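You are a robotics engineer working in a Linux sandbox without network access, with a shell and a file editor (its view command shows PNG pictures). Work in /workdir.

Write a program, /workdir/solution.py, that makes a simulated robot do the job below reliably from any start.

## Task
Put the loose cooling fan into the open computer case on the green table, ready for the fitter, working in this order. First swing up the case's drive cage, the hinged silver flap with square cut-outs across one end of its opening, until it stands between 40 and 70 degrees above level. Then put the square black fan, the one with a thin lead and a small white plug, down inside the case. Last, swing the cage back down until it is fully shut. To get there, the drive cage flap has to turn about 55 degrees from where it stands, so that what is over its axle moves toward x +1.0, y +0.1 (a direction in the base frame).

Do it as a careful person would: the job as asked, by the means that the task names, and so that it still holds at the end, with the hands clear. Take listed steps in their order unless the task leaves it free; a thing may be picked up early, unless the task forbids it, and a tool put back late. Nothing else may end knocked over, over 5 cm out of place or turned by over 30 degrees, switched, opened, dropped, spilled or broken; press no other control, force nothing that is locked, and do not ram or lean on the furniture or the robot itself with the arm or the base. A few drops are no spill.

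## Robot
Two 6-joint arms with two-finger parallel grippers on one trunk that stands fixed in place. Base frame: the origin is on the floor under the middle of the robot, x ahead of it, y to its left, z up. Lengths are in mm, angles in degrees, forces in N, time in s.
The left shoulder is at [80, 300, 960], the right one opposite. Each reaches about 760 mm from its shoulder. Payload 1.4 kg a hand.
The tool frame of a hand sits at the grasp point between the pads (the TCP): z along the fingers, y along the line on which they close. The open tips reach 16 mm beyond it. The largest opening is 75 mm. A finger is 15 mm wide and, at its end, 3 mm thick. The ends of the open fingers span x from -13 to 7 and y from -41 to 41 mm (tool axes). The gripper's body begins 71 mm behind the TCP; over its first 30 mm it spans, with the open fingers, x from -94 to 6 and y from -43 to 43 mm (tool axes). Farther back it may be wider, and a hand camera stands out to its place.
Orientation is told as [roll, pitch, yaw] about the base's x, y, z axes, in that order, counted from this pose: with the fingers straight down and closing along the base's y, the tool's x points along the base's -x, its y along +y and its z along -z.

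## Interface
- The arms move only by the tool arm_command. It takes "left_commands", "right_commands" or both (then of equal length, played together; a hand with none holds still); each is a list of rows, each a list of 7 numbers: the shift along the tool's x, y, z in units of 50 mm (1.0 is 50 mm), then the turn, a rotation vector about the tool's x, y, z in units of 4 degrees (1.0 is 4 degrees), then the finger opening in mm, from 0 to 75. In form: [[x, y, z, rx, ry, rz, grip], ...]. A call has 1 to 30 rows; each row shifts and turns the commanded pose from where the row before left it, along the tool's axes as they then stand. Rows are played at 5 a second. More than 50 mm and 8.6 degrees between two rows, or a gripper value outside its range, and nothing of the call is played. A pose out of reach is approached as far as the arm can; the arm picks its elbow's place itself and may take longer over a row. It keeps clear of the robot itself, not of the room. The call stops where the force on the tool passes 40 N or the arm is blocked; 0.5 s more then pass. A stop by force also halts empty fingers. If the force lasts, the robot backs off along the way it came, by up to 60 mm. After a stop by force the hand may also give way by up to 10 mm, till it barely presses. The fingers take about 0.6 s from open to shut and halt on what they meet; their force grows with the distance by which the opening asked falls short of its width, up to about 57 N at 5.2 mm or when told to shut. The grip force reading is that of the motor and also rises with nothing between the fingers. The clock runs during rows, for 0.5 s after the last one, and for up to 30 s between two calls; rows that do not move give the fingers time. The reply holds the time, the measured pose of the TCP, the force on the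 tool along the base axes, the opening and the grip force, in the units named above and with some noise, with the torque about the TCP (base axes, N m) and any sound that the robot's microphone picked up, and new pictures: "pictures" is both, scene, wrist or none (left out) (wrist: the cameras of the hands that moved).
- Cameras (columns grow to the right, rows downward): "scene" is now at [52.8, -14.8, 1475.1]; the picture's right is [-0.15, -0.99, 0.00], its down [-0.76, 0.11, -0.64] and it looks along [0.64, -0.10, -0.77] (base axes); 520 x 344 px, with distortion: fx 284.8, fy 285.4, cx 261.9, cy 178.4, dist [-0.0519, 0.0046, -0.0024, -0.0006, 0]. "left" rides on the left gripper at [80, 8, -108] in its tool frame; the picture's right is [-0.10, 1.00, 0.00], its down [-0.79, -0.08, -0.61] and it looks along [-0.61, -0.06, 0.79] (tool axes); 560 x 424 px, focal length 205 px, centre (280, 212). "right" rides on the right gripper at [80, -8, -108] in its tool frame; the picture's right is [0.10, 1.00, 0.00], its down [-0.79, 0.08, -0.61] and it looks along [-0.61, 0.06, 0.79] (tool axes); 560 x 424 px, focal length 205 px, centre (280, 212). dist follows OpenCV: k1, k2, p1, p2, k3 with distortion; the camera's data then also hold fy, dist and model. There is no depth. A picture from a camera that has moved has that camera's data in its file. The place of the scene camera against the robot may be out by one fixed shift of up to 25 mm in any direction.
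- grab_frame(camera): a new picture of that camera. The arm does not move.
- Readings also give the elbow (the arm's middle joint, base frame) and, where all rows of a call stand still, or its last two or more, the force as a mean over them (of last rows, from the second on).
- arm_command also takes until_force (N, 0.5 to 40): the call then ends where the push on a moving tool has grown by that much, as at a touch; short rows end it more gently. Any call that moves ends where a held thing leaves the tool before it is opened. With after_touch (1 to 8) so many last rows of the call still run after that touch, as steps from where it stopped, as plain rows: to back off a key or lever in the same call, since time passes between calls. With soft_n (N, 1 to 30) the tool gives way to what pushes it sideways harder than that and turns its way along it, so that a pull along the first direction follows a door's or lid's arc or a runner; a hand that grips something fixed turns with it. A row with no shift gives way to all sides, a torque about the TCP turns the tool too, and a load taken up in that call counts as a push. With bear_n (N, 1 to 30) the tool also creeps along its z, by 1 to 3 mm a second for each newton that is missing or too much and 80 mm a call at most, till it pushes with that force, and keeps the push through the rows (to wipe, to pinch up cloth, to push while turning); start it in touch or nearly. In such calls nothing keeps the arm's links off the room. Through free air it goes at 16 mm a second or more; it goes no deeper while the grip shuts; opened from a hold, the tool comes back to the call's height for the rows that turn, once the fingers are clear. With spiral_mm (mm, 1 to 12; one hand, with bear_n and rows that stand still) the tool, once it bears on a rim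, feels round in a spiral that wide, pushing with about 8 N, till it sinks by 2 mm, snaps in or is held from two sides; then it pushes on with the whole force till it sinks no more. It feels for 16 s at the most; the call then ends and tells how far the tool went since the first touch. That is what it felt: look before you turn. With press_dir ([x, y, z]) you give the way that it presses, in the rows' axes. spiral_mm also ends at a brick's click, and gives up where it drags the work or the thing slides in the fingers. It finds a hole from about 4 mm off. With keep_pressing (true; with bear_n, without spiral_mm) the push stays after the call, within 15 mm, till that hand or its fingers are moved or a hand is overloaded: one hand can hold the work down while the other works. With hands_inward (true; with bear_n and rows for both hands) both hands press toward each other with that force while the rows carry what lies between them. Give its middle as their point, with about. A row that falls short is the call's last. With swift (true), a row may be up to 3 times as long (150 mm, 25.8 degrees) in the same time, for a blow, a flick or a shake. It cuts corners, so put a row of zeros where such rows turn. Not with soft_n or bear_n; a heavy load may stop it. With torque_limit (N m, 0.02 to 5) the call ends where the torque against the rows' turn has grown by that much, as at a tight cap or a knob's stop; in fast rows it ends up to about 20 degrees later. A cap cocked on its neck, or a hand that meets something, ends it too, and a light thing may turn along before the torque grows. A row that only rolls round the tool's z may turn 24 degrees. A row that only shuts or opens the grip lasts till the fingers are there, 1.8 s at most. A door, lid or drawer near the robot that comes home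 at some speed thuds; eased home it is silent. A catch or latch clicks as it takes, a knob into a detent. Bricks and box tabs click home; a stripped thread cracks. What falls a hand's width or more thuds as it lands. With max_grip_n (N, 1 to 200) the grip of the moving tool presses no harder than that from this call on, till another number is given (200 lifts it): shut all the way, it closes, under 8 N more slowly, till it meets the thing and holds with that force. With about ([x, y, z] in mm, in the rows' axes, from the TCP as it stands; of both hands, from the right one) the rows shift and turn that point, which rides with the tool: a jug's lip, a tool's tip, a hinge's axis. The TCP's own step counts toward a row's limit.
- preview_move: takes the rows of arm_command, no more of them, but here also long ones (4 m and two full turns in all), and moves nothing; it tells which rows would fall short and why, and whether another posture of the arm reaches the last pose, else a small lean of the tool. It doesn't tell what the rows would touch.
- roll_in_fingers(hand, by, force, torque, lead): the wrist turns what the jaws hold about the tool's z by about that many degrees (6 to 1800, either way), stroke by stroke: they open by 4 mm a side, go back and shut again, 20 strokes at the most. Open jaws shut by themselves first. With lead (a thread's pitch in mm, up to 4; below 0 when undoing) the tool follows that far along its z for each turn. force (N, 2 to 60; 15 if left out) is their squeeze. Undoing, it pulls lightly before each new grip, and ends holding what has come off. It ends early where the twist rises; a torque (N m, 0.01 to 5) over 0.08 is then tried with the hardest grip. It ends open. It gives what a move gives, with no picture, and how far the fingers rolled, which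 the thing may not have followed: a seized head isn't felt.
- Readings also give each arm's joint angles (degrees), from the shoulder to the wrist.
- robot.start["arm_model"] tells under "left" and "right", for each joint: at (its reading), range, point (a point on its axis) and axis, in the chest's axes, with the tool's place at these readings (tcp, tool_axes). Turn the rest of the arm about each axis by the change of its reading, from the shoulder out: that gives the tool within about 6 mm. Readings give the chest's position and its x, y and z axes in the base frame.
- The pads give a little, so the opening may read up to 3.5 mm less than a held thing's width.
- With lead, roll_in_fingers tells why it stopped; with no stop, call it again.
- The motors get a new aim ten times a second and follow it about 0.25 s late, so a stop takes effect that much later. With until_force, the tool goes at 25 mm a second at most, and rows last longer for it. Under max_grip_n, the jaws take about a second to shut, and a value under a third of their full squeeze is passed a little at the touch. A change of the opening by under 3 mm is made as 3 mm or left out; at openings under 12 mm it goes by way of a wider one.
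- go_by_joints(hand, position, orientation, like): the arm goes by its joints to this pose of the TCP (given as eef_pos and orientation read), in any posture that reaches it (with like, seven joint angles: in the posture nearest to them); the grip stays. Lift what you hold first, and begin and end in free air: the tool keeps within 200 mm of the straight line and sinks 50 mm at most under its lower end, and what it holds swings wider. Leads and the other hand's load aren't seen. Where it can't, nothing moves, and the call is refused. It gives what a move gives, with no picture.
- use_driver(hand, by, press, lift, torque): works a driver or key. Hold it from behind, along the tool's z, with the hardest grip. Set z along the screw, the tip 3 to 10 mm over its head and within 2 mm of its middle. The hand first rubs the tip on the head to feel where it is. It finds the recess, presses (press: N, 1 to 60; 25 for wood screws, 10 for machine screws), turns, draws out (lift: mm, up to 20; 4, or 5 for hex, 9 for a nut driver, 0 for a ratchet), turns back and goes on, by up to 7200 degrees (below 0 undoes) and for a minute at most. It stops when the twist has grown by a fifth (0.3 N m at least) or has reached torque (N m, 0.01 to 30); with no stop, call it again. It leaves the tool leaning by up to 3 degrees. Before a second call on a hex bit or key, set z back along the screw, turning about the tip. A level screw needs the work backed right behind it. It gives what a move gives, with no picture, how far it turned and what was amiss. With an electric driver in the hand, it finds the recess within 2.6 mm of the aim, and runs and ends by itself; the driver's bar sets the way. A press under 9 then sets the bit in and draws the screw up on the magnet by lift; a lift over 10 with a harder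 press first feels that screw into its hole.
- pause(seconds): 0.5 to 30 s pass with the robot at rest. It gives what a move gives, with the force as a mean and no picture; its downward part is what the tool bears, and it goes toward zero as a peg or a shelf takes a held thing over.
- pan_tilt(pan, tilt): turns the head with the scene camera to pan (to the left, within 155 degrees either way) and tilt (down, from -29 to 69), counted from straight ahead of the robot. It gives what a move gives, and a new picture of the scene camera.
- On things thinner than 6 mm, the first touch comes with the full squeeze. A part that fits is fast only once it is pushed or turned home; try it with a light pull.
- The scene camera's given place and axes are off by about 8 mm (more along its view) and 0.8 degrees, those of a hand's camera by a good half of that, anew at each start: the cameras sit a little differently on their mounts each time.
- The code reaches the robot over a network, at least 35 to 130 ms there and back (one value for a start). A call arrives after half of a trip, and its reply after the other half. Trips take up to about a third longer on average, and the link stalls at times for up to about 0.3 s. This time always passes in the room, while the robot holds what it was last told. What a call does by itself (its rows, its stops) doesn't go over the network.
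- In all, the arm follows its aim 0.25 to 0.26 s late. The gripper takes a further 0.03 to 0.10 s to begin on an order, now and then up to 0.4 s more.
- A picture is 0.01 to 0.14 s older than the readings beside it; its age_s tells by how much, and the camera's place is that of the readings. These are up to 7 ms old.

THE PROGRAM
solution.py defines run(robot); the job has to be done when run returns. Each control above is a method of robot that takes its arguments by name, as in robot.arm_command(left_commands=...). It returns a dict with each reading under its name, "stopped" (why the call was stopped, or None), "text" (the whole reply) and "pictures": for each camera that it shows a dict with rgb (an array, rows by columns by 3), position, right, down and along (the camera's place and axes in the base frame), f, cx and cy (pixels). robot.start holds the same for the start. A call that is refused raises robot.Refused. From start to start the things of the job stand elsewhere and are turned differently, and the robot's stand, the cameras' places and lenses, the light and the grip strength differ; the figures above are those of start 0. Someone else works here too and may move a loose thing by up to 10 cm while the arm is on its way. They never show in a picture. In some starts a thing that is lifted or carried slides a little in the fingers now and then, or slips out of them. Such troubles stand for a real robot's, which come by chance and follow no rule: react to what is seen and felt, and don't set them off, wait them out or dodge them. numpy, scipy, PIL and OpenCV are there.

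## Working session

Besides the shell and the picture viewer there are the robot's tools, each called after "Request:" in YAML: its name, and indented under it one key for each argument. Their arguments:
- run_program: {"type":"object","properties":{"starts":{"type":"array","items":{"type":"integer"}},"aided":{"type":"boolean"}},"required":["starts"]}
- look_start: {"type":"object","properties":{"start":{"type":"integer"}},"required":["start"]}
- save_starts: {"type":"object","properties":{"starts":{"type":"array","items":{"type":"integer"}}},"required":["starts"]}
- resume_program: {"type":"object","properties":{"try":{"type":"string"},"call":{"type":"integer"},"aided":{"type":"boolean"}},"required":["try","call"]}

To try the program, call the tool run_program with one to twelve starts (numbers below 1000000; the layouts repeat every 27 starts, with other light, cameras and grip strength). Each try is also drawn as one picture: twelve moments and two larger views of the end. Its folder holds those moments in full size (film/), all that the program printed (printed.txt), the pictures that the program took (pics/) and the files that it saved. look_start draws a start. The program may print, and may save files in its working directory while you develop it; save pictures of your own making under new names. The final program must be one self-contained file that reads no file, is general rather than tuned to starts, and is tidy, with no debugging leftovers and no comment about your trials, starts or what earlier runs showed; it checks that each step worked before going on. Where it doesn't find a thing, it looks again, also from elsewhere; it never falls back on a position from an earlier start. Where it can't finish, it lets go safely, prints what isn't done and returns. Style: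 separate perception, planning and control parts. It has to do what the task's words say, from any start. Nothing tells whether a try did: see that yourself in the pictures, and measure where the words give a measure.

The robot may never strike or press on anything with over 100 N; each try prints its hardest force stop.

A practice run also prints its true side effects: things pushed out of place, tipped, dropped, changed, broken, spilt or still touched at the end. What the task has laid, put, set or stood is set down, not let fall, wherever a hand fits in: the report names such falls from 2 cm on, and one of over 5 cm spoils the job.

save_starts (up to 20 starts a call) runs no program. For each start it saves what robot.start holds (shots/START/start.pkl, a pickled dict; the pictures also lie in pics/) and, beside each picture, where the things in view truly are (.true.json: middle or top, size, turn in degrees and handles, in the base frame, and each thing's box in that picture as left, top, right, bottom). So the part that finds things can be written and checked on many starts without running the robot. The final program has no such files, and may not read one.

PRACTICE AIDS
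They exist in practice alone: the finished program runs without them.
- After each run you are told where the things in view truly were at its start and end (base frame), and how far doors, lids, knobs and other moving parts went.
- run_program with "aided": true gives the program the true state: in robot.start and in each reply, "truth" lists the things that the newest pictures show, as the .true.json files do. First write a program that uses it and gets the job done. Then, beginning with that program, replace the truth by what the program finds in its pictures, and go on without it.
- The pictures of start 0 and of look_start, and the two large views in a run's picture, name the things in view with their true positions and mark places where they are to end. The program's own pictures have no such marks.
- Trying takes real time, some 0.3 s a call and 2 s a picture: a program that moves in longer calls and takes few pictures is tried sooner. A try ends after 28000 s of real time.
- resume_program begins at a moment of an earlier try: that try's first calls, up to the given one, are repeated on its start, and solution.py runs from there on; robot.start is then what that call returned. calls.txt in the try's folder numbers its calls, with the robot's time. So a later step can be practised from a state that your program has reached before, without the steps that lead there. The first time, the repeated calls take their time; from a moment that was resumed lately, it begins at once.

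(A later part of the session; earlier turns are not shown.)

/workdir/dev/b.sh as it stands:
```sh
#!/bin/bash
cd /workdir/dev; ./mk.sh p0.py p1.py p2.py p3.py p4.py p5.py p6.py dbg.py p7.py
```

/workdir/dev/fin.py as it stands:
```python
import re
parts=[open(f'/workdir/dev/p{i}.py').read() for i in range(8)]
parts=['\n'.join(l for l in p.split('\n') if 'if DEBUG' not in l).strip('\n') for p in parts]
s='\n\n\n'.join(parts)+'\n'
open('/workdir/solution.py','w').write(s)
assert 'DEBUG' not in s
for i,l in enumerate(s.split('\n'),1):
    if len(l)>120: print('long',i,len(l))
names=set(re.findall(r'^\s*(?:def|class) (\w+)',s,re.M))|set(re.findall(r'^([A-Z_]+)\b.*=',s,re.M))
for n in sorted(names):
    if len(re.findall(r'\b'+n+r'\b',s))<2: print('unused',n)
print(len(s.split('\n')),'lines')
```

View /workdir/dev/b.png

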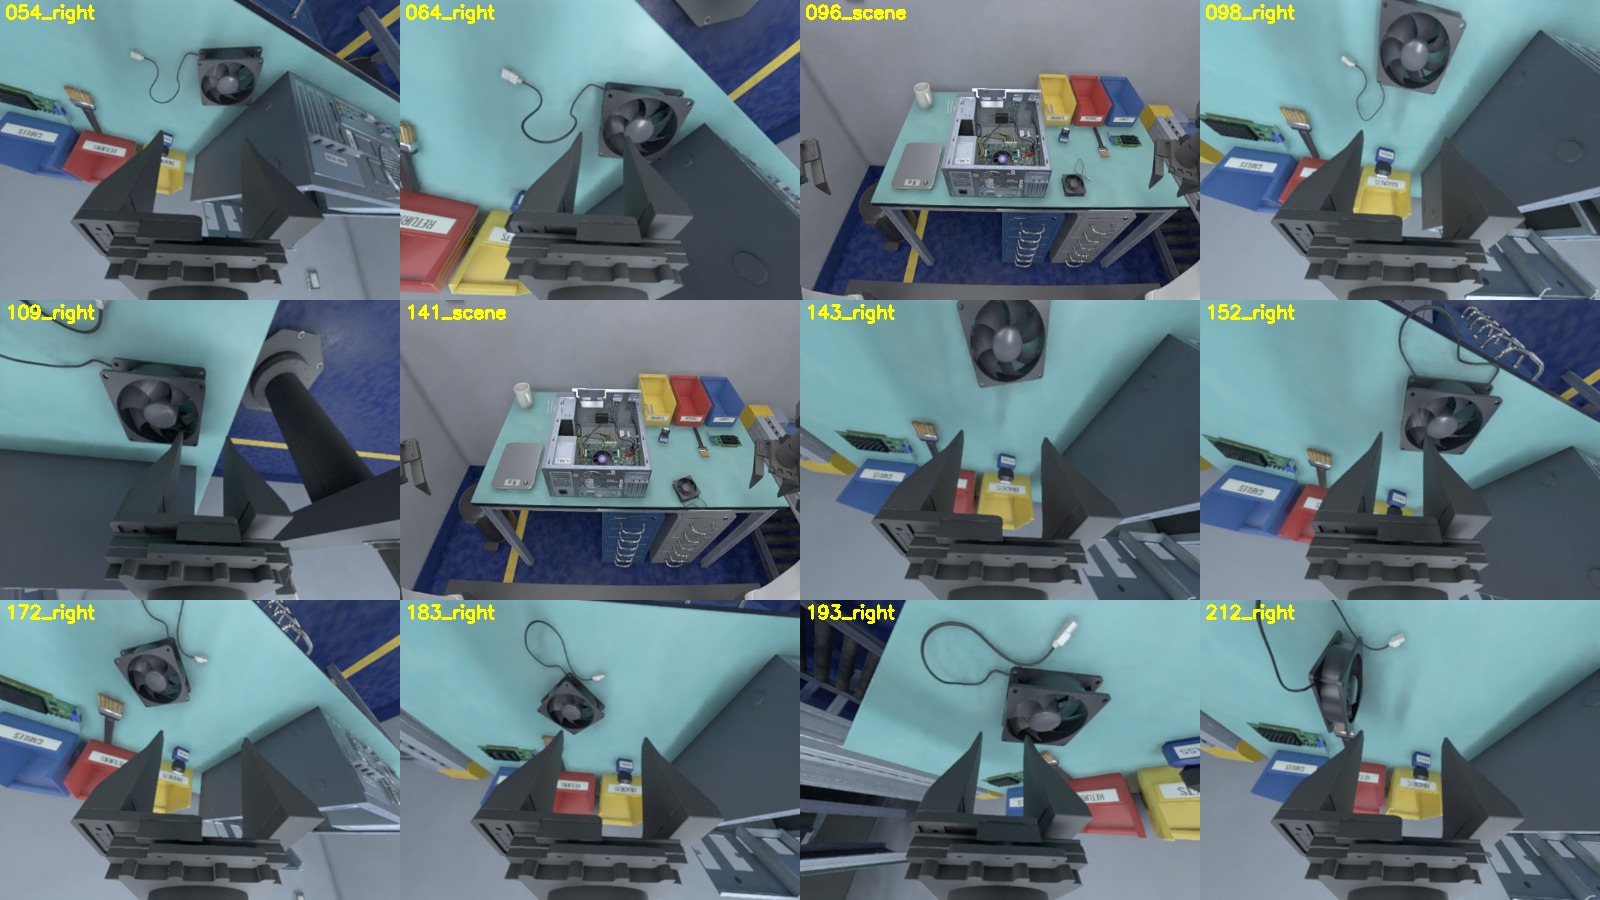

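View /workdir/dev/a.png

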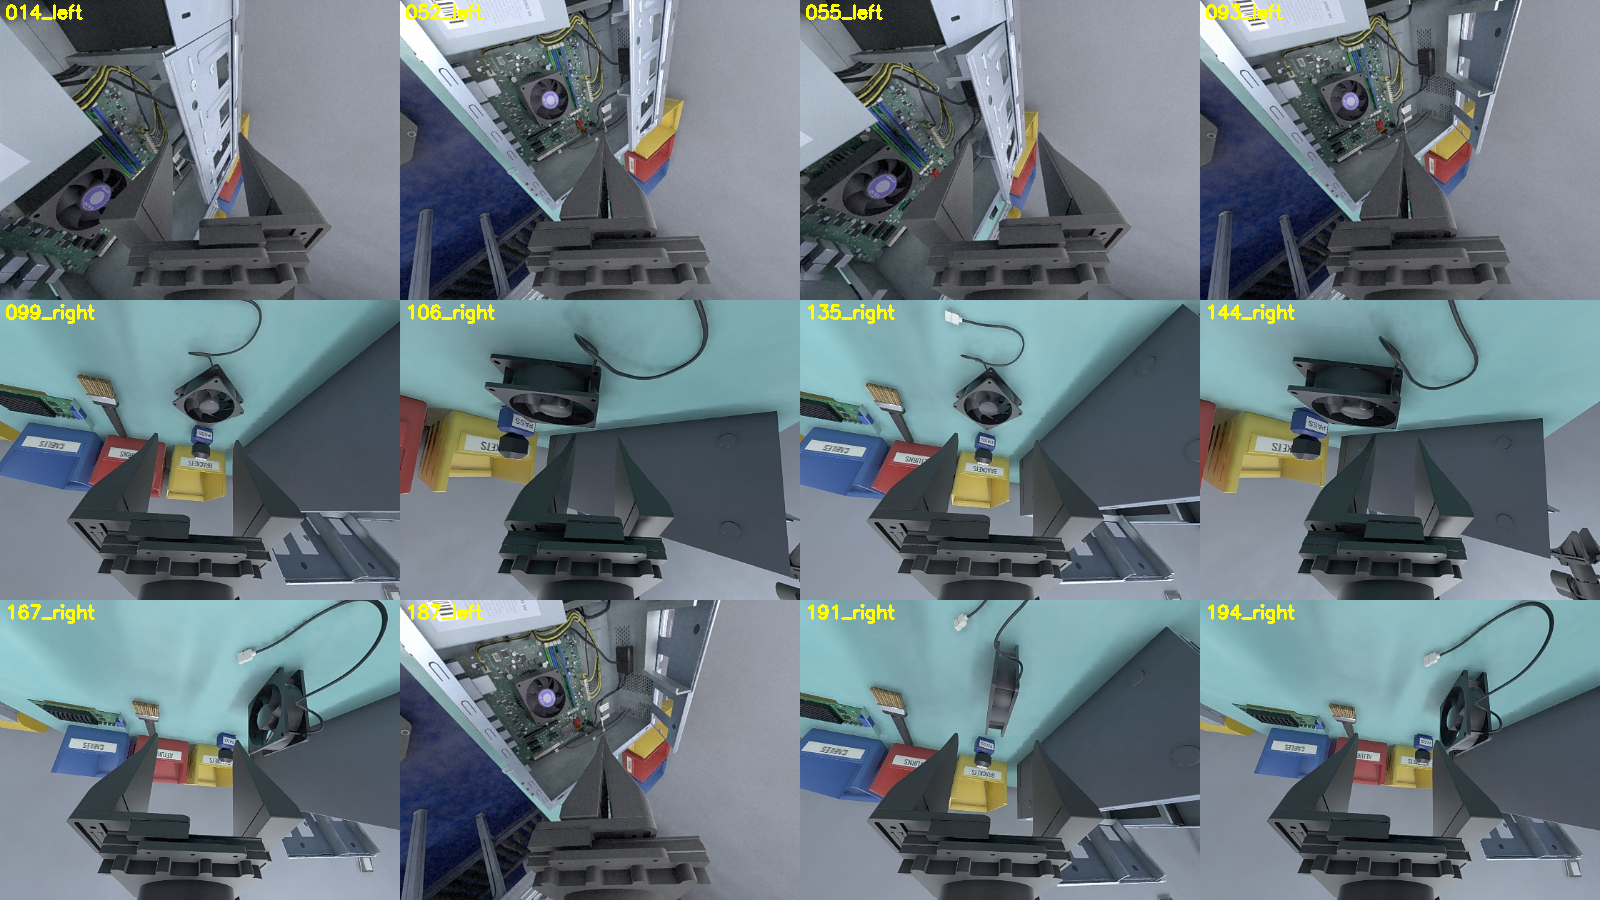

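```bash
cd /workdir; dev/b.sh; grep -c DEBUG solution.py; grep -n "DEBUG" dev/p7.py | cut -c1-220
```

```text
35
45:            if DEBUG: note_scene(reply, view); print('scene', len(_views), round(fit.share, 2), ps(fit.pose))
58:        if DEBUG: print('  case fit', len(_views), round(fit.share, 2), fit.shown)
63:        if DEBUG: print('     trim', rotation_vector(hand.arm.trim).round(1), ps(self.case))
74:                if DEBUG: print('flap', angle, round(share, 2), 'true', flap_now(self.left))
96:                    if DEBUG: print('  ', fan_truth(hand))
110:            if DEBUG: print('   drive', round(angle, 1), ps(inverse(hand.pose) @ hand.aim))
165:        if DEBUG: print('  fan fit', len(_views), round(fit.share, 2), fit.shown, ps(fit.pose), ps(inverse(fan) @ fit.pose), fan_truth(self.right))
181:        if DEBUG: print('pinched', hand.opening, carry(inverse(fan), (hand.pose - fan @ tool)[:3, 3] + fan[:3, 3]).round(1), (hand.aim - hand.pose)[:3, 3].round(1))
197:            if DEBUG: print('   roll', hand.reply['clock'], (hand.pose - steps[-1] @ tool)[:3, 3].round(1), hand.opening, fan_truth(hand))
211:                if DEBUG: print('   sunk', hand.reply['clock'], depth, (hand.pose - goal)[:3, 3].round(1), (hand.aim - hand.pose)[:3, 3].round(1), hand.opening, fan_truth(hand))
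234:            if DEBUG: print('clasped', hand.opening, ps(inverse(fan @ grasp) @ hand.pose)); hand.look()
242:            if DEBUG: note_carry(self, pose, free)
252:        if DEBUG: print('way up', round(cost))
258:        if DEBUG: print('way in', round(cost))
270:            if DEBUG: print('way in', height, round(cost), held_truth(self), 'to', fan_middle(self.case, way[-1], hand.grasp).round())
284:            if DEBUG: hand.look(); print('down', aside, round(short), held_truth(self))
300:            if DEBUG: print('left', held, hand.opening, (hand.pose - down[-1])[:3, 3].round(1))
323:        if DEBUG: hand.look(); print('out', fan_truth(hand))
```

Request:
run_program:
  starts: [122,128,123,127]
  aided: true

```text
start 122: the program ran to its end; ended at 453 s after 256 calls; force stops 0; side effects: none; picture: runs/057_start122/film.png
truly, at the start (base frame, mm): drive cage flap middle [725.0, 11.0, 932.0], turned to -0.0 degrees (shut 0.0, open 95.0); case fan middle [494.0, -224.0, 792.0], turned 27.0 degrees; computer case middle [635.0, 32.0, 860.0], turned -90.0 degrees; kitchen scale tare button middle [494.0, 315.0, 799.0], slid to -0.0 (shut 0.0, open 2.0); fan lead middle [511.0, -306.0, 812.0]; fan rotor middle [494.0, -224.0, 794.0], turned to -0.0 degrees (shut 0.0, open 360.0); power supply fan rotor middle [469.0, 154.0, 883.0], turned to 0.0 degrees (shut 0.0, open 360.0); fan plug middle [520.0, -354.0, 782.0], turned 180.0 degrees; kitchen scale middle [580.0, 370.0, 789.0], turned -90.0 degrees; card slot cover middle [462.0, -78.0, 841.0], turned -90.0 degrees; processor fan rotor middle [564.0, 11.0, 844.0], turned to -0.0 degrees (shut 0.0, open 360.0); pass stamp middle [730.0, -280.0, 815.0], turned -100.0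 degrees; dust brush middle [727.0, -460.0, 786.0], turned -180.0 degrees; low-profile memory module middle [637.0, 12.0, 805.0], turned -90.0 degrees; top blue drawer cabinet drawer middle [578.0, -140.0, 537.0], slid to 0.0 (shut 0.0, open 315.0); top grey drawer cabinet drawer middle [578.0, -480.0, 537.0], slid to 0.0 (shut 0.0, open 315.0)
truly, at the end (base frame, mm): drive cage flap middle [725.0, 11.0, 932.0], turned to -0.0 degrees (shut 0.0, open 95.0); case fan middle [535.0, -70.0, 843.0], turned 178.0 degrees; computer case middle [635.0, 31.0, 860.0], turned -90.0 degrees; kitchen scale tare button middle [494.0, 315.0, 799.0], slid to -0.0 (shut 0.0, open 2.0); power supply fan rotor middle [469.0, 153.0, 883.0], turned to 0.0 degrees (shut 0.0, open 360.0); kitchen scale middle [580.0, 370.0, 789.0], turned -90.0 degrees; card slot cover middle [462.0, -78.0, 841.0], turned -90.0 degrees; dust brush middle [727.0, -460.0, 786.0], turned -180.0 degrees
truly, parts that move: drive cage flap turns from 0 (shut) to 95 (open) degrees: -0 at the start, -0 to 54.4 on the way, -0 at the end; kitchen scale tare button slides from 0 (shut) to 2 (open) mm: -0 at the start, -0 to -0 on the way, -0 at the end; fan rotor turns from 0 (shut) to 360 (open) degrees: -0 at the start, -0 to 419.6 on the way, 406.6 at the end; power supply fan rotor turns from 0 (shut) to 360 (open) degrees: 0 at the start, 0 to 0 on the way, 0 at the end; processor fan rotor turns from 0 (shut) to 360 (open) degrees: -0 at the start, -0 to -0 on the way, 0 at the end; top blue drawer cabinet drawer slides from 0 (shut) to 315 (open) mm: 0 at the start, 0 to 0 on the way, 0 at the end; top grey drawer cabinet drawer slides from 0 (shut) to 315 (open) mm: 0 at the start, 0 to 0 on the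 way, 0 at the end; second blue drawer cabinet drawer slides from 0 (shut) to 315 (open) mm: 0 at the start, 0 to 0 on the way, 0 at the end

start 128: the program ran to its end; ended at 318 s after 176 calls; force stops 0; side effects: none; picture: runs/057_start128/film.png
truly, at the start (base frame, mm): drive cage flap middle [775.0, 61.0, 932.0], turned to -0.0 degrees (shut 0.0, open 95.0); case fan middle [681.0, -243.0, 792.0], turned -39.0 degrees; computer case middle [685.0, 81.0, 860.0], turned -90.0 degrees; power supply fan rotor middle [519.0, 203.0, 883.0], turned to 0.0 degrees (shut 0.0, open 360.0); kitchen scale tare button middle [544.0, 365.0, 799.0], slid to -0.0 (shut 0.0, open 2.0); fan plug middle [570.0, -304.0, 783.0], turned -180.0 degrees; fan lead middle [592.0, -258.0, 787.0]; kitchen scale middle [630.0, 420.0, 789.0], turned -90.0 degrees; card slot cover middle [512.0, -28.0, 841.0], turned -90.0 degrees; fan rotor middle [681.0, -243.0, 794.0], turned to 0.0 degrees (shut 0.0, open 360.0); processor fan rotor middle [614.0, 61.0, 844.0], turned to 0.0 degrees (shut 0.0, open 360.0); low-profile memory module middle [687.0, 61.0, 805.0], turned -90.0 degrees; pass stamp middle [780.0, -230.0, 815.0], turned -100.0 degrees; dust brush middle [777.0, -410.0, 786.0], turned -180.0 degrees; top grey drawer cabinet drawer middle [628.0, -430.0, 537.0], slid to 0.0 (shut 0.0, open 315.0)
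truly, at the end (base frame, mm): drive cage flap middle [775.0, 61.0, 932.0], turned to -0.0 degrees (shut 0.0, open 95.0); case fan middle [558.0, -23.0, 843.0], turned -180.0 degrees; computer case middle [685.0, 82.0, 860.0], turned -90.0 degrees; power supply fan rotor middle [519.0, 204.0, 883.0], turned to 0.0 degrees (shut 0.0, open 360.0); kitchen scale middle [630.0, 420.0, 789.0], turned -90.0 degrees
truly, parts that move: drive cage flap turns from 0 (shut) to 95 (open) degrees: -0 at the start, -0 to 54.3 on the way, -0 at the end; power supply fan rotor turns from 0 (shut) to 360 (open) degrees: 0 at the start, 0 to 0 on the way, 0 at the end; kitchen scale tare button slides from 0 (shut) to 2 (open) mm: -0 at the start, -0 to -0 on the way, -0 at the end; fan rotor turns from 0 (shut) to 360 (open) degrees: 0 at the start, -20.4 to 0 on the way, -16 at the end; processor fan rotor turns from 0 (shut) to 360 (open) degrees: 0 at the start, 0 to 0 on the way, 0 at the end; top grey drawer cabinet drawer slides from 0 (shut) to 315 (open) mm: 0 at the start, 0 to 0 on the way, 0 at the end; top blue drawer cabinet drawer slides from 0 (shut) to 315 (open) mm: 0 at the start, 0 to 0 on the way, 0 at the end

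start 123: the program ran to its end; ended at 418 s after 220 calls; force stops 0; side effects: none; picture: runs/057_start123/film.png
truly, at the start (base frame, mm): drive cage flap middle [725.0, 61.0, 932.0], turned to -0.0 degrees (shut 0.0, open 95.0); case fan middle [490.0, -212.0, 792.0], turned 120.0 degrees; computer case middle [635.0, 82.0, 860.0], turned -90.0 degrees; fan rotor middle [490.0, -212.0, 794.0], turned to 0.0 degrees (shut 0.0, open 360.0); fan plug middle [520.0, -304.0, 783.0], turned -180.0 degrees; power supply fan rotor middle [469.0, 204.0, 883.0], turned to 0.0 degrees (shut 0.0, open 360.0); fan lead middle [551.0, -233.0, 781.0]; kitchen scale tare button middle [494.0, 365.0, 799.0], slid to -0.0 (shut 0.0, open 2.0); card slot cover middle [462.0, -28.0, 841.0], turned -90.0 degrees; kitchen scale middle [580.0, 420.0, 789.0], turned -90.0 degrees; pass stamp middle [730.0, -230.0, 815.0], turned -100.0 degrees; dust brush middle [727.0, -410.0, 786.0], turned -180.0 degrees; processor fan rotor middle [564.0, 61.0, 844.0], turned to -0.0 degrees (shut 0.0, open 360.0); top grey drawer cabinet drawer middle [578.0, -430.0, 537.0], slid to 0.0 (shut 0.0, open 315.0); low-profile memory module middle [637.0, 62.0, 805.0], turned -90.0 degrees; graphics card middle [742.0, -542.0, 787.0], turned -180.0 degrees
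truly, at the end (base frame, mm): drive cage flap middle [725.0, 61.0, 932.0], turned to -0.0 degrees (shut 0.0, open 95.0); case fan middle [532.0, -28.0, 843.0], turned 179.0 degrees; computer case middle [635.0, 82.0, 860.0], turned -90.0 degrees; kitchen scale tare button middle [494.0, 365.0, 799.0], slid to -0.0 (shut 0.0, open 2.0); power supply fan rotor middle [469.0, 204.0, 883.0], turned to 0.0 degrees (shut 0.0, open 360.0); kitchen scale middle [580.0, 420.0, 789.0], turned -90.0 degrees; dust brush middle [727.0, -410.0, 786.0], turned -180.0 degrees
truly, parts that move: drive cage flap turns from 0 (shut) to 95 (open) degrees: -0 at the start, -0 to 56.2 on the way, -0 at the end; fan rotor turns from 0 (shut) to 360 (open) degrees: 0 at the start, -8.9 to 60.4 on the way, 30.5 at the end; power supply fan rotor turns from 0 (shut) to 360 (open) degrees: 0 at the start, 0 to 0 on the way, 0 at the end; kitchen scale tare button slides from 0 (shut) to 2 (open) mm: -0 at the start, -0 to -0 on the way, -0 at the end; processor fan rotor turns from 0 (shut) to 360 (open) degrees: -0 at the start, -0 to -0 on the way, 0 at the end; top grey drawer cabinet drawer slides from 0 (shut) to 315 (open) mm: 0 at the start, 0 to 0 on the way, 0 at the end; top blue drawer cabinet drawer slides from 0 (shut) to 315 (open) mm: 0 at the start, 0 to 0 on the way, 0 at the end; second blue drawer cabinet drawer slides from 0 (shut) to 315 (open) mm: 0 at the start, 0 to 0 on the way, 0 at the end

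start 127: the program ran to its end; ended at 326 s after 183 calls; force stops 0; side effects: none; picture: runs/057_start127/film.png
truly, at the start (base frame, mm): drive cage flap middle [766.0, 123.0, 932.0], turned to -0.0 degrees (shut 0.0, open 95.0); case fan middle [600.0, -161.0, 792.0], turned 49.0 degrees; computer case middle [676.0, 145.0, 860.0], turned -91.0 degrees; power supply fan rotor middle [512.0, 269.0, 883.0], turned to 0.0 degrees (shut 0.0, open 360.0); fan plug middle [570.0, -254.0, 783.0], turned -180.0 degrees; fan lead middle [594.0, -227.0, 799.0]; fan rotor middle [600.0, -161.0, 794.0], turned to -0.0 degrees (shut 0.0, open 360.0); card slot cover middle [501.0, 37.0, 841.0], turned -91.0 degrees; processor fan rotor middle [605.0, 125.0, 844.0], turned to -0.0 degrees (shut 0.0, open 360.0); kitchen scale middle [630.0, 470.0, 789.0], turned -90.0 degrees; dust brush middle [777.0, -360.0, 786.0], turned -180.0 degrees; pass stamp middle [780.0, -180.0, 815.0], turned -100.0 degrees; low-profile memory module middle [678.0, 125.0, 805.0], turned -91.0 degrees; top grey drawer cabinet drawer middle [628.0, -380.0, 537.0], slid to 0.0 (shut 0.0, open 315.0)
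truly, at the end (base frame, mm): drive cage flap middle [766.0, 123.0, 932.0], turned to -0.0 degrees (shut 0.0, open 95.0); case fan middle [578.0, 66.0, 838.0], turned -3.0 degrees; computer case middle [676.0, 145.0, 860.0], turned -91.0 degrees; power supply fan rotor middle [512.0, 269.0, 883.0], turned to 0.0 degrees (shut 0.0, open 360.0); kitchen scale middle [630.0, 470.0, 789.0], turned -90.0 degrees
truly, parts that move: drive cage flap turns from 0 (shut) to 95 (open) degrees: -0 at the start, -0 to 57.3 on the way, -0 at the end; power supply fan rotor turns from 0 (shut) to 360 (open) degrees: 0 at the start, 0 to 0 on the way, 0 at the end; fan rotor turns from 0 (shut) to 360 (open) degrees: -0 at the start, -0 to 13 on the way, 8.4 at the end; processor fan rotor turns from 0 (shut) to 360 (open) degrees: -0 at the start, -0 to -0 on the way, 0 at the end; top grey drawer cabinet drawer slides from 0 (shut) to 315 (open) mm: 0 at the start, 0 to 0 on the way, 0 at the end; top blue drawer cabinet drawer slides from 0 (shut) to 315 (open) mm: 0 at the start, 0 to 0 on the way, 0 at the end; second blue drawer cabinet drawer slides from 0 (shut) to 315 (open) mm: 0 at the start, 0 to 0 on the way, 0 at the end
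```

```bash
cd /workdir/runs; grep -v "^   carry\|^   drive\|^     low\|^     trim\|case fit" 057_start122/log.txt | cut -c1-200 | head -90; echo; grep -v "^   carry\|^   drive\|^     low\|^     trim\|case fit" 057_start123/log.txt | cut -c1-200 | head -60; grep "drive" 057_start128/log.txt | head -30
```

```text
calib left 0.92 [ 1.9 -2.8 -6.4]
calib right 0.7 [ 3.9  3.4 -6.8]
calib right 0.9 [ 3.8  3.4 -7.1]
scene 1 0.8 [640.1  16.3 769.7][ 0.4  1.1 -0.7]
flap 0.5 0.78 true -0.0
flap 54.5 0.8 true 54.4
holds 42 (0, 20, 0):8 (0, 26, 0):9 (0, 32, 0):12
scene 5 0.76 [640.4  16.4 770.4][ 0.5  1.  -0.7]
   spot [ 488 -222] 1.0
   spot [ 712 -594] 0.86
   spot [ 460 -750] 0.5
   spot [ 484 -222] 0.91
  fan fit 6 0.74 212 [ 488.1 -218.7  769.5][  4.3   0.1 113.6]
     black 0.99
   true [494.0, -224.0, 792.0] y27.0 t0 z[ 0. 25.] plug [520.0, -354.0, 782.0]
     label 0.11
     lead 0 []
     lead 90 []
     lead 180 [-0.02 -0.03]
     lead 270 [0.4  0.42]
standing 84 270 0 5 roll 0 90 foot 180 0.0 [  0. -60. -12.] [  6.  50.  52.  77.   5. -83.] [55.]
  fan fit 7 0.69 191 [ 491.2 -221.5  778.3][ 1.7  3.6 23.5] [ 1.4 -3.3  9.1][-0.6  1.1 -0.2] true [494.0, -224.0, 792.0] y27.0 t0 z[ 0. 25.] plug [520.0, -354.0, 782.0]
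  fan fit 8 0.68 185 [ 492.4 -223.   779. ][ 1.6  3.7 23.2] [ 0.5 -1.8  0.7][-0.1  0.1 -0.3] true [494.0, -224.0, 792.0] y27.0 t0 z[ 0. 25.] plug [520.0, -354.0, 782.0]
pinched 1.2 [1.2 1.3 1.9] [ -2.7  -2.6 -22.2]
   roll 111.5 [-2.9 -0.7 -3.2] 1.2 true [495.0, -276.0, 809.0] y92.0 t3 z[13. 44.] plug [530.0, -355.0, 784.0]
   sunk 115.1 23 [ 0.7 -0.1  4.7] [ 0.8 -0.3 -3.3] 1.2 true [499.0, -275.0, 795.0] y92.0 t3 z[ 0. 30.] plug [530.0, -355.0, 784.0]
left False 62.0 [-0.9 -0.2 36.5]
  TEXT 128.1 right hand out of reach, approached as far as the arm can: row 3 (row 3: joint 4 at its end (1 is at the shoulder); short by 8.0 mm and 0.0 degrees)
  TEXT 128.1 right hand out of reach, approached as far as the arm can: row 3 (row 3: joint 4 at its end (1 is at the shoulder); short by 8.0 mm and 0.0 degrees)
STOPPED right None [-7.8, -0.5, -2.9]
anchored 128.9 [-0.1 -0.   0.5][0. 0. 0.]
out true [499.0, -276.0, 792.0] y92.0 t0 z[ 0. 25.] plug [530.0, -355.0, 784.0]
scene 10 0.76 [640.4  16.4 770.4][ 0.5  1.  -0.7]
   spot [ 496 -266] 1.0
   spot [ 712 -594] 0.86
   spot [ 464 -746] 0.51
   spot [ 488 -266] 0.96
  fan fit 11 0.8 204 [ 492.1 -269.8  776.1][ 3.8  1.9 88. ]
     black 0.97
   true [499.0, -276.0, 792.0] y92.0 t0 z[ 0. 25.] plug [530.0, -355.0, 784.0]
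     label 0.05
     lead 0 []
     lead 90 [-0.]
     lead 180 [-0.01 -0.  ]
     lead 270 []
standing 96 270 0 5 roll 0 90 foot 180 0.0 [  0. -20.   0.] [  5.  50.  51.  79.   5. -89.] [61.]
  fan fit 12 0.76 189 [ 497.6 -275.   777.8][ 1.4  3.6 -2.2] [ 5.5 -5.   2.2][ 0.2 -0.  -0.2] true [499.0, -276.0, 792.0] y92.0 t0 z[ 0. 25.] plug [530.0, -355.0, 784.0]
  fan fit 13 0.73 183 [ 499.  -274.8  778.1][ 1.2  3.6 -2.3] [1.4 0.3 0.4][-0.2  0.  -0.1] true [499.0, -276.0, 792.0] y92.0 t0 z[ 0. 25.] plug [530.0, -355.0, 784.0]
pinched 1.2 [1.  1.3 2.3] [ -2.   -1.6 -21.1]
   roll 173.3 [-1.8 -1.8 -4.2] 1.2 true [498.0, -283.0, 807.0] y-173.0 t5 z[10. 45.] plug [538.0, -349.0, 784.0]
   sunk 177.0 23 [ 1.4 -0.3  5. ] [-0.8  1.5 -3.9] 1.2 true [502.0, -280.0, 796.0] y-172.0 t4 z[ 0. 32.] plug [539.0, -348.0, 785.0]
left False 61.6 [-0.2 -0.3 38.2]
  TEXT 190.2 right hand out of reach, approached as far as the arm can: row 4 (row 4: joint 4 at its end (1 is at the shoulder); short by 13.0 mm and 0.0 degrees)
  TEXT 190.2 right hand out of reach, approached as far as the arm can: row 4 (row 4: joint 4 at its end (1 is at the shoulder); short by 13.0 mm and 0.0 degrees)
STOPPED right None [3.1, 0.1, 0.3]
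anchored 190.9 [0.4 0.5 1. ][-0.2  0.1  0. ]
out true [502.0, -281.0, 794.0] y-172.0 t2 z[ 0. 27.] plug [539.0, -348.0, 785.0]
scene 15 0.76 [640.4  16.4 770.4][ 0.5  1.  -0.8]
   spot [ 492 -282] 1.0
   spot [ 712 -594] 0.87
   spot [ 464 -746] 0.51
   spot [ 500 -278] 0.96
  fan fit 16 0.78 202 [ 495.5 -275.   777.6][ 2.6  0.1 94.3]
     black 0.95
   true [502.0, -281.0, 794.0] y-172.0 t2 z[ 0. 27.] plug [539.0, -348.0, 785.0]
     label 0.09
     lead 0 []
     lead 90 [0.33 0.36]
     lead 180 []
     lead 270 []
standing 32 90 180 35 roll 90 0 foot 270 0.1 [ 80. -20. -12.] [-22.  60.  88. -58.  68.  90.] [103.]
  fan fit 17 0.81 216 [ 496.8 -278.5  769.1][  -2.8    3.9 -174.7] [-1.2  3.8 -8.4][-1.  -0.1  1. ] true [502.0, -281.0, 794.0] y-172.0 t2 z[ 0. 27.] plug [539.0, -348.0, 785.0]
  fan fit 18 0.79 207 [ 498.3 -281.1  769.9][  -3.     4.  -174.9] [-1.3  2.8  1. ][-0.1 -0.2 -0.2] true [502.0, -281.0, 794.0] y-172.0 t2 z[ 0. 27.] plug [539.0, -348.0, 785.0]
pinched 1.2 [-7.4  0.9  0.1] [-14.3  -0.4 -16.2]
   roll 235.9 [-1.   1.8  5. ] 1.2 true [571.0, -284.0, 838.0] y175.0 t87 z[ 13. 103.] plug [566.0, -310.0, 785.0]
   sunk 237.9 13 [ 1.  -0.5  5.3] [-0.9 -0.9 -5.7] 1.2 true [572.0, -286.0, 825.0] y174.0 t87 z[ 0. 90.] plug [566.0, -309.0, 785.0]
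  fan fit 19 0.65 231 [ 586.6 -269.4  816.9][  -3.9 -117.7  120.4] [ -5.5  12.8 -14.7][ 1.6  1.3 -7.1] true [579.0, -287.0, 823.0] y173.0 t87 z[ 0. 85.] plug [566.0, -309.0, 786.0]
hold (0, 26, 0) [3246.    9.   12. 3251.   14.   15.]
clasped 24.4 [-0.5  1.   3. ][ 0.2 -0.2 -0. ]
way up 2092
way in 16
way in 420 16 fan [-67. -60. 424.] t69 true [-77. -56. 425.] t106 z[367. 483.] plug [-25. -60. 343.] to [-113. -106.   65.]
way in 360 16 fan [-64. -56. 365.] t71 true [-79. -55. 362.] t106 z[304. 419.] plug [-28. -57. 279.] to [-113. -106.   65.]
way in 300 14 fan [-71. -71. 298.] t73 true [-82. -72. 295.] t104 z[238. 352.] plug [-36. -72. 202.] to [-113. -105.   65.]
way in 240 13 fan [-76. -89. 239.] t77 true [-80. -90. 240.] t100 z[185. 294.] plug [-38. -90. 139.] to [-113. -105.   65.]
down 0 -2 fan [-102. -101.   63.] t90 true [-100.  -99.   63.] t87 z[ 22. 104.]
left True 0.0 [-0.8  0.7 39.2]
out true [535.0, -70.0, 843.0] y178.0 t90 z[ 23. 103.]
flap 54.0 0.81 true 54.0
change 0.87

calib left 0.89 [ 0.8 -0.8 -5.7]
calib right 0.76 [-3.9  0.4  0.7]
calib right 0.85 [-4.   0.3  0.8]
scene 1 0.85 [618.8  78.4 789.7][ 0.2 -0.1  0.1]
flap 0.0 0.89 true -0.0
flap 56.0 0.8 true 56.2
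holds 42 (0, 20, 0):9 (0, 26, 0):9 (0, 32, 0):12
scene 5 0.81 [618.7  78.4 790.6][ 0.2 -0.2  0.1]
   spot [ 484 -210] 1.0
   spot [ 716 -554] 0.89
   spot [ 528 -682] 0.47
   spot [ 492 -218] 0.99
   spot [ 384 -142] 0.5
   spot [ 580 -130] 0.39
  fan fit 6 0.76 216 [ 493.1 -214.4  773.3][ -0.9   1.4 120.4]
     black 0.99
   true [490.0, -212.0, 792.0] y120.0 t0 z[ 0. 25.] plug [520.0, -304.0, 783.0]
     label 0.02
     lead 0 []
     lead 90 [-0.01 -0.01]
     lead 180 [-0.01 -0.01]
     lead 270 []
standing 74 180 0 5 roll 0 0 foot 180 0.0 [  0. -20.   0.] [ 4. 49. 55. 72.  1. -7.] [77.]
  fan fit 7 0.78 199 [ 489.8 -215.2  774.9][ -1.5  -0.4 -58.9] [-0.9 -3.2  1.6][-0.5  0.1  0.7] true [490.0, -212.0, 792.0] y120.0 t0 z[ 0. 25.] plug [520.0, -304.0, 783.0]
  fan fit 8 0.75 190 [ 489.8 -214.1  774.2][ -1.8  -0.3 -59.1] [-1.   0.6 -0.7][-0.3 -0.  -0.2] true [490.0, -212.0, 792.0] y120.0 t0 z[ 0. 25.] plug [520.0, -304.0, 783.0]
pinched 1.4 [0.4 3.2 2.8] [ -1.5  -1.3 -20.9]
   roll 111.8 [-0.4 -2.7  6.4] 1.4 true [488.0, -239.0, 816.0] y-170.0 t3 z[21. 51.] plug [521.0, -299.0, 783.0]
   sunk 115.9 23 [-1.7 -0.2  6. ] [  2.2  -1.5 -11.5] 1.4 true [486.0, -233.0, 794.0] y-169.0 t2 z[ 0. 28.] plug [522.0, -292.0, 783.0]
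left False 62.4 [-2.4  0.  35.1]
out true [485.0, -230.0, 794.0] y-169.0 t2 z[ 0. 28.] plug [522.0, -292.0, 783.0]
scene 10 0.81 [618.6  78.3 790.6][ 0.2 -0.2  0.1]
   spot [ 484 -226] 0.99
   spot [ 716 -554] 0.88
   spot [ 372 -610] 0.46
   spot [ 492 -234] 0.96
   spot [ 572 -146] 0.36
   spot [ 388 -150] 0.36
  fan fit 11 0.77 216 [ 485.8 -231.7  775.5][ -1.9  -0.1 101.3]
     black 0.98
   true [485.0, -230.0, 794.0] y-169.0 t2 z[ 0. 28.] plug [522.0, -292.0, 783.0]
     label 0.03
     lead 0 []
     lead 90 []
     lead 180 [-0.04 -0.04]
     lead 270 [-0.02 -0.02]
standing 38 90 180 25 roll 90 0 foot 270 0.0 [ 80. -40. -24.] [-20.  60.  89. -59.  70.  90.] [91.]
  fan fit 12 0.78 213 [ 488.8 -232.   779. ][   2.7   -2.6 -169.5] [-2.9  1.   3.4][ 0.7  0.5 -0.8] true [485.0, -230.0, 794.0] y-169.0 t2 z[ 0. 28.] plug [522.0, -292.0, 783.0]
  fan fit 13 0.79 205 [ 488.5 -230.7  779.1][   2.7   -2.3 -169.4] [ 0.  -1.3  0.2][-0.2  0.   0.1] true [485.0, -230.0, 794.0] y-169.0 t2 z[ 0. 28.] plug [522.0, -292.0, 783.0]
pinched 1.3 [-8.   1.6  1.1] [-14.2  -3.2 -17.8]
   roll 172.0 [1.4 1.5 6.7] 1.3 true [558.0, -278.0, 845.0] y166.0 t87 z[ 23. 106.] plug [565.0, -266.0, 787.0]
   sunk 175.9 23 [-0.2 -0.6  5.3] [ 0.  -2.6 -8.8] 1.3 true [555.0, -280.0, 821.0] y167.0 t88 z[ 0. 81.] plug [564.0, -266.0, 787.0]
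  fan fit 14 0.68 221 [ 558.6 -270.   813.5][ -10.2 -119.4  123.6] [ 9.5  9.3 13.1][ 2.2 -3.3 -2.5] true [555.0, -282.0, 820.0] y169.0 t90 z[ 0. 80.]
hold (0, 20, 0) [ 9.  9. 12. 16. 16. 17.]
clasped 24.9 [2.1 1.  3.4][0.1 0.2 0.3]
way up 2093
way in 23
way in 420 23 fan [-74. -60. 422.] t65 true [-82. -67. 427.] t114 z[371. 483.] to [-115. -105.   63.]
way in 360 25 fan [-72. -60. 364.] t65 true [-78. -66. 365.] t113 z[308. 421.] to [-115. -106.   62.]
way in 300 21 fan [-71. -78. 288.] t69 true [-74. -81. 293.] t109 z[236. 351.] to [-115. -105.   64.]
way in 240 21 fan [-71. -91. 234.] t74 true [-70. -93. 241.] t104 z[184. 298.] to [-114. -105.   64.]
   drive -16.5 [ 2.8 -4.4  5.1][ 0.8 -0.1  0.1]
   drive -16.8 [ 2.   3.5 -1.9][ 0.1 -0.2  0. ]
   drive -15.4 [ 2.1  9.2 -6.3][-0.7 -0.3 -0. ]
   drive -9.4 [ 1.9  8.  -5. ][-0.8 -0.1 -0.1]
   drive -6.8 [ 0.9 12.4 -7. ][-1.2 -0.  -0.2]
   drive -3.4 [ 0.9 15.6 -7.8][-1.6 -0.  -0.2]
   drive -2.5 [  0.9  23.1 -11.1][-2.9 -0.1 -0.4]
   drive -2.2 [  1.5  31.4 -15. ][-4.4 -0.1 -0.4]
   drive -1.2 [  0.6  39.  -17.6][-5.6  0.  -0.3]
   drive -0.3 [  1.2  46.6 -20.5][-6.9  0.  -0.4]
   drive 1.5 [  1.1  52.7 -22.4][-8.  -0.  -0.3]
   drive 5.2 [  0.7  55.5 -22.4][-9.  -0.4 -0.4]
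   drive 17.0 [  0.6  44.1 -16. ][-6.9 -0.3 -0.2]
   drive 21.2 [  1.8  45.6 -16.3][-6.9 -0.3 -0.4]
   drive 18.8 [0. 0. 0.][0. 0. 0.]
   drive 21.2 [ 1.2  4.7 -1.1][-0.5 -0.2 -0.2]
   drive 21.4 [ 1.3 13.3 -2.7][-1.9 -0.2 -0.2]
   drive 21.8 [ 1.  21.5 -4.4][-3.5 -0.2 -0.3]
   drive 23.4 [ 1.6 27.3 -6. ][-4.9 -0.2 -0.4]
   drive 26.3 [ 1.4 31.1 -7.3][-5.7 -0.4 -0.5]
   drive 29.2 [ 1.1 34.8 -7.8][-6.2 -0.3 -0.4]
   drive 33.7 [ 1.2 35.6 -7.3][-6.4 -0.4 -0.5]
   drive 39.0 [ 0.6 34.6 -5.8][-6.2 -0.6 -0.2]
   drive 45.2 [ 0.3 31.8 -4.3][-5.7 -0.5 -0.3]
   drive 54.0 [ 1.3 21.7 -2.1][-4.2 -0.4 -0.1]
   drive 60.6 [  1.2 -12.7   3.1][ 1.6 -0.3 -0.1]
   drive 58.6 [  1.3 -25.9   3.2][ 2.9 -0.4  0. ]
   drive 57.3 [  0.8 -40.9   1.4][ 6.3 -0.  -0.4]
   drive 53.9 [  1.9 -50.2   2.9][ 7.9  0.2 -0.5]
   drive 50.5 [  2.  -57.4   4. ][ 8.7  0.3 -0.7]
```

```bash
cd /workdir; python3 dev/fin.py; cmp solution.py dev/final_056.py && echo same
```

```text
unused __add__
1543 lines
same
```

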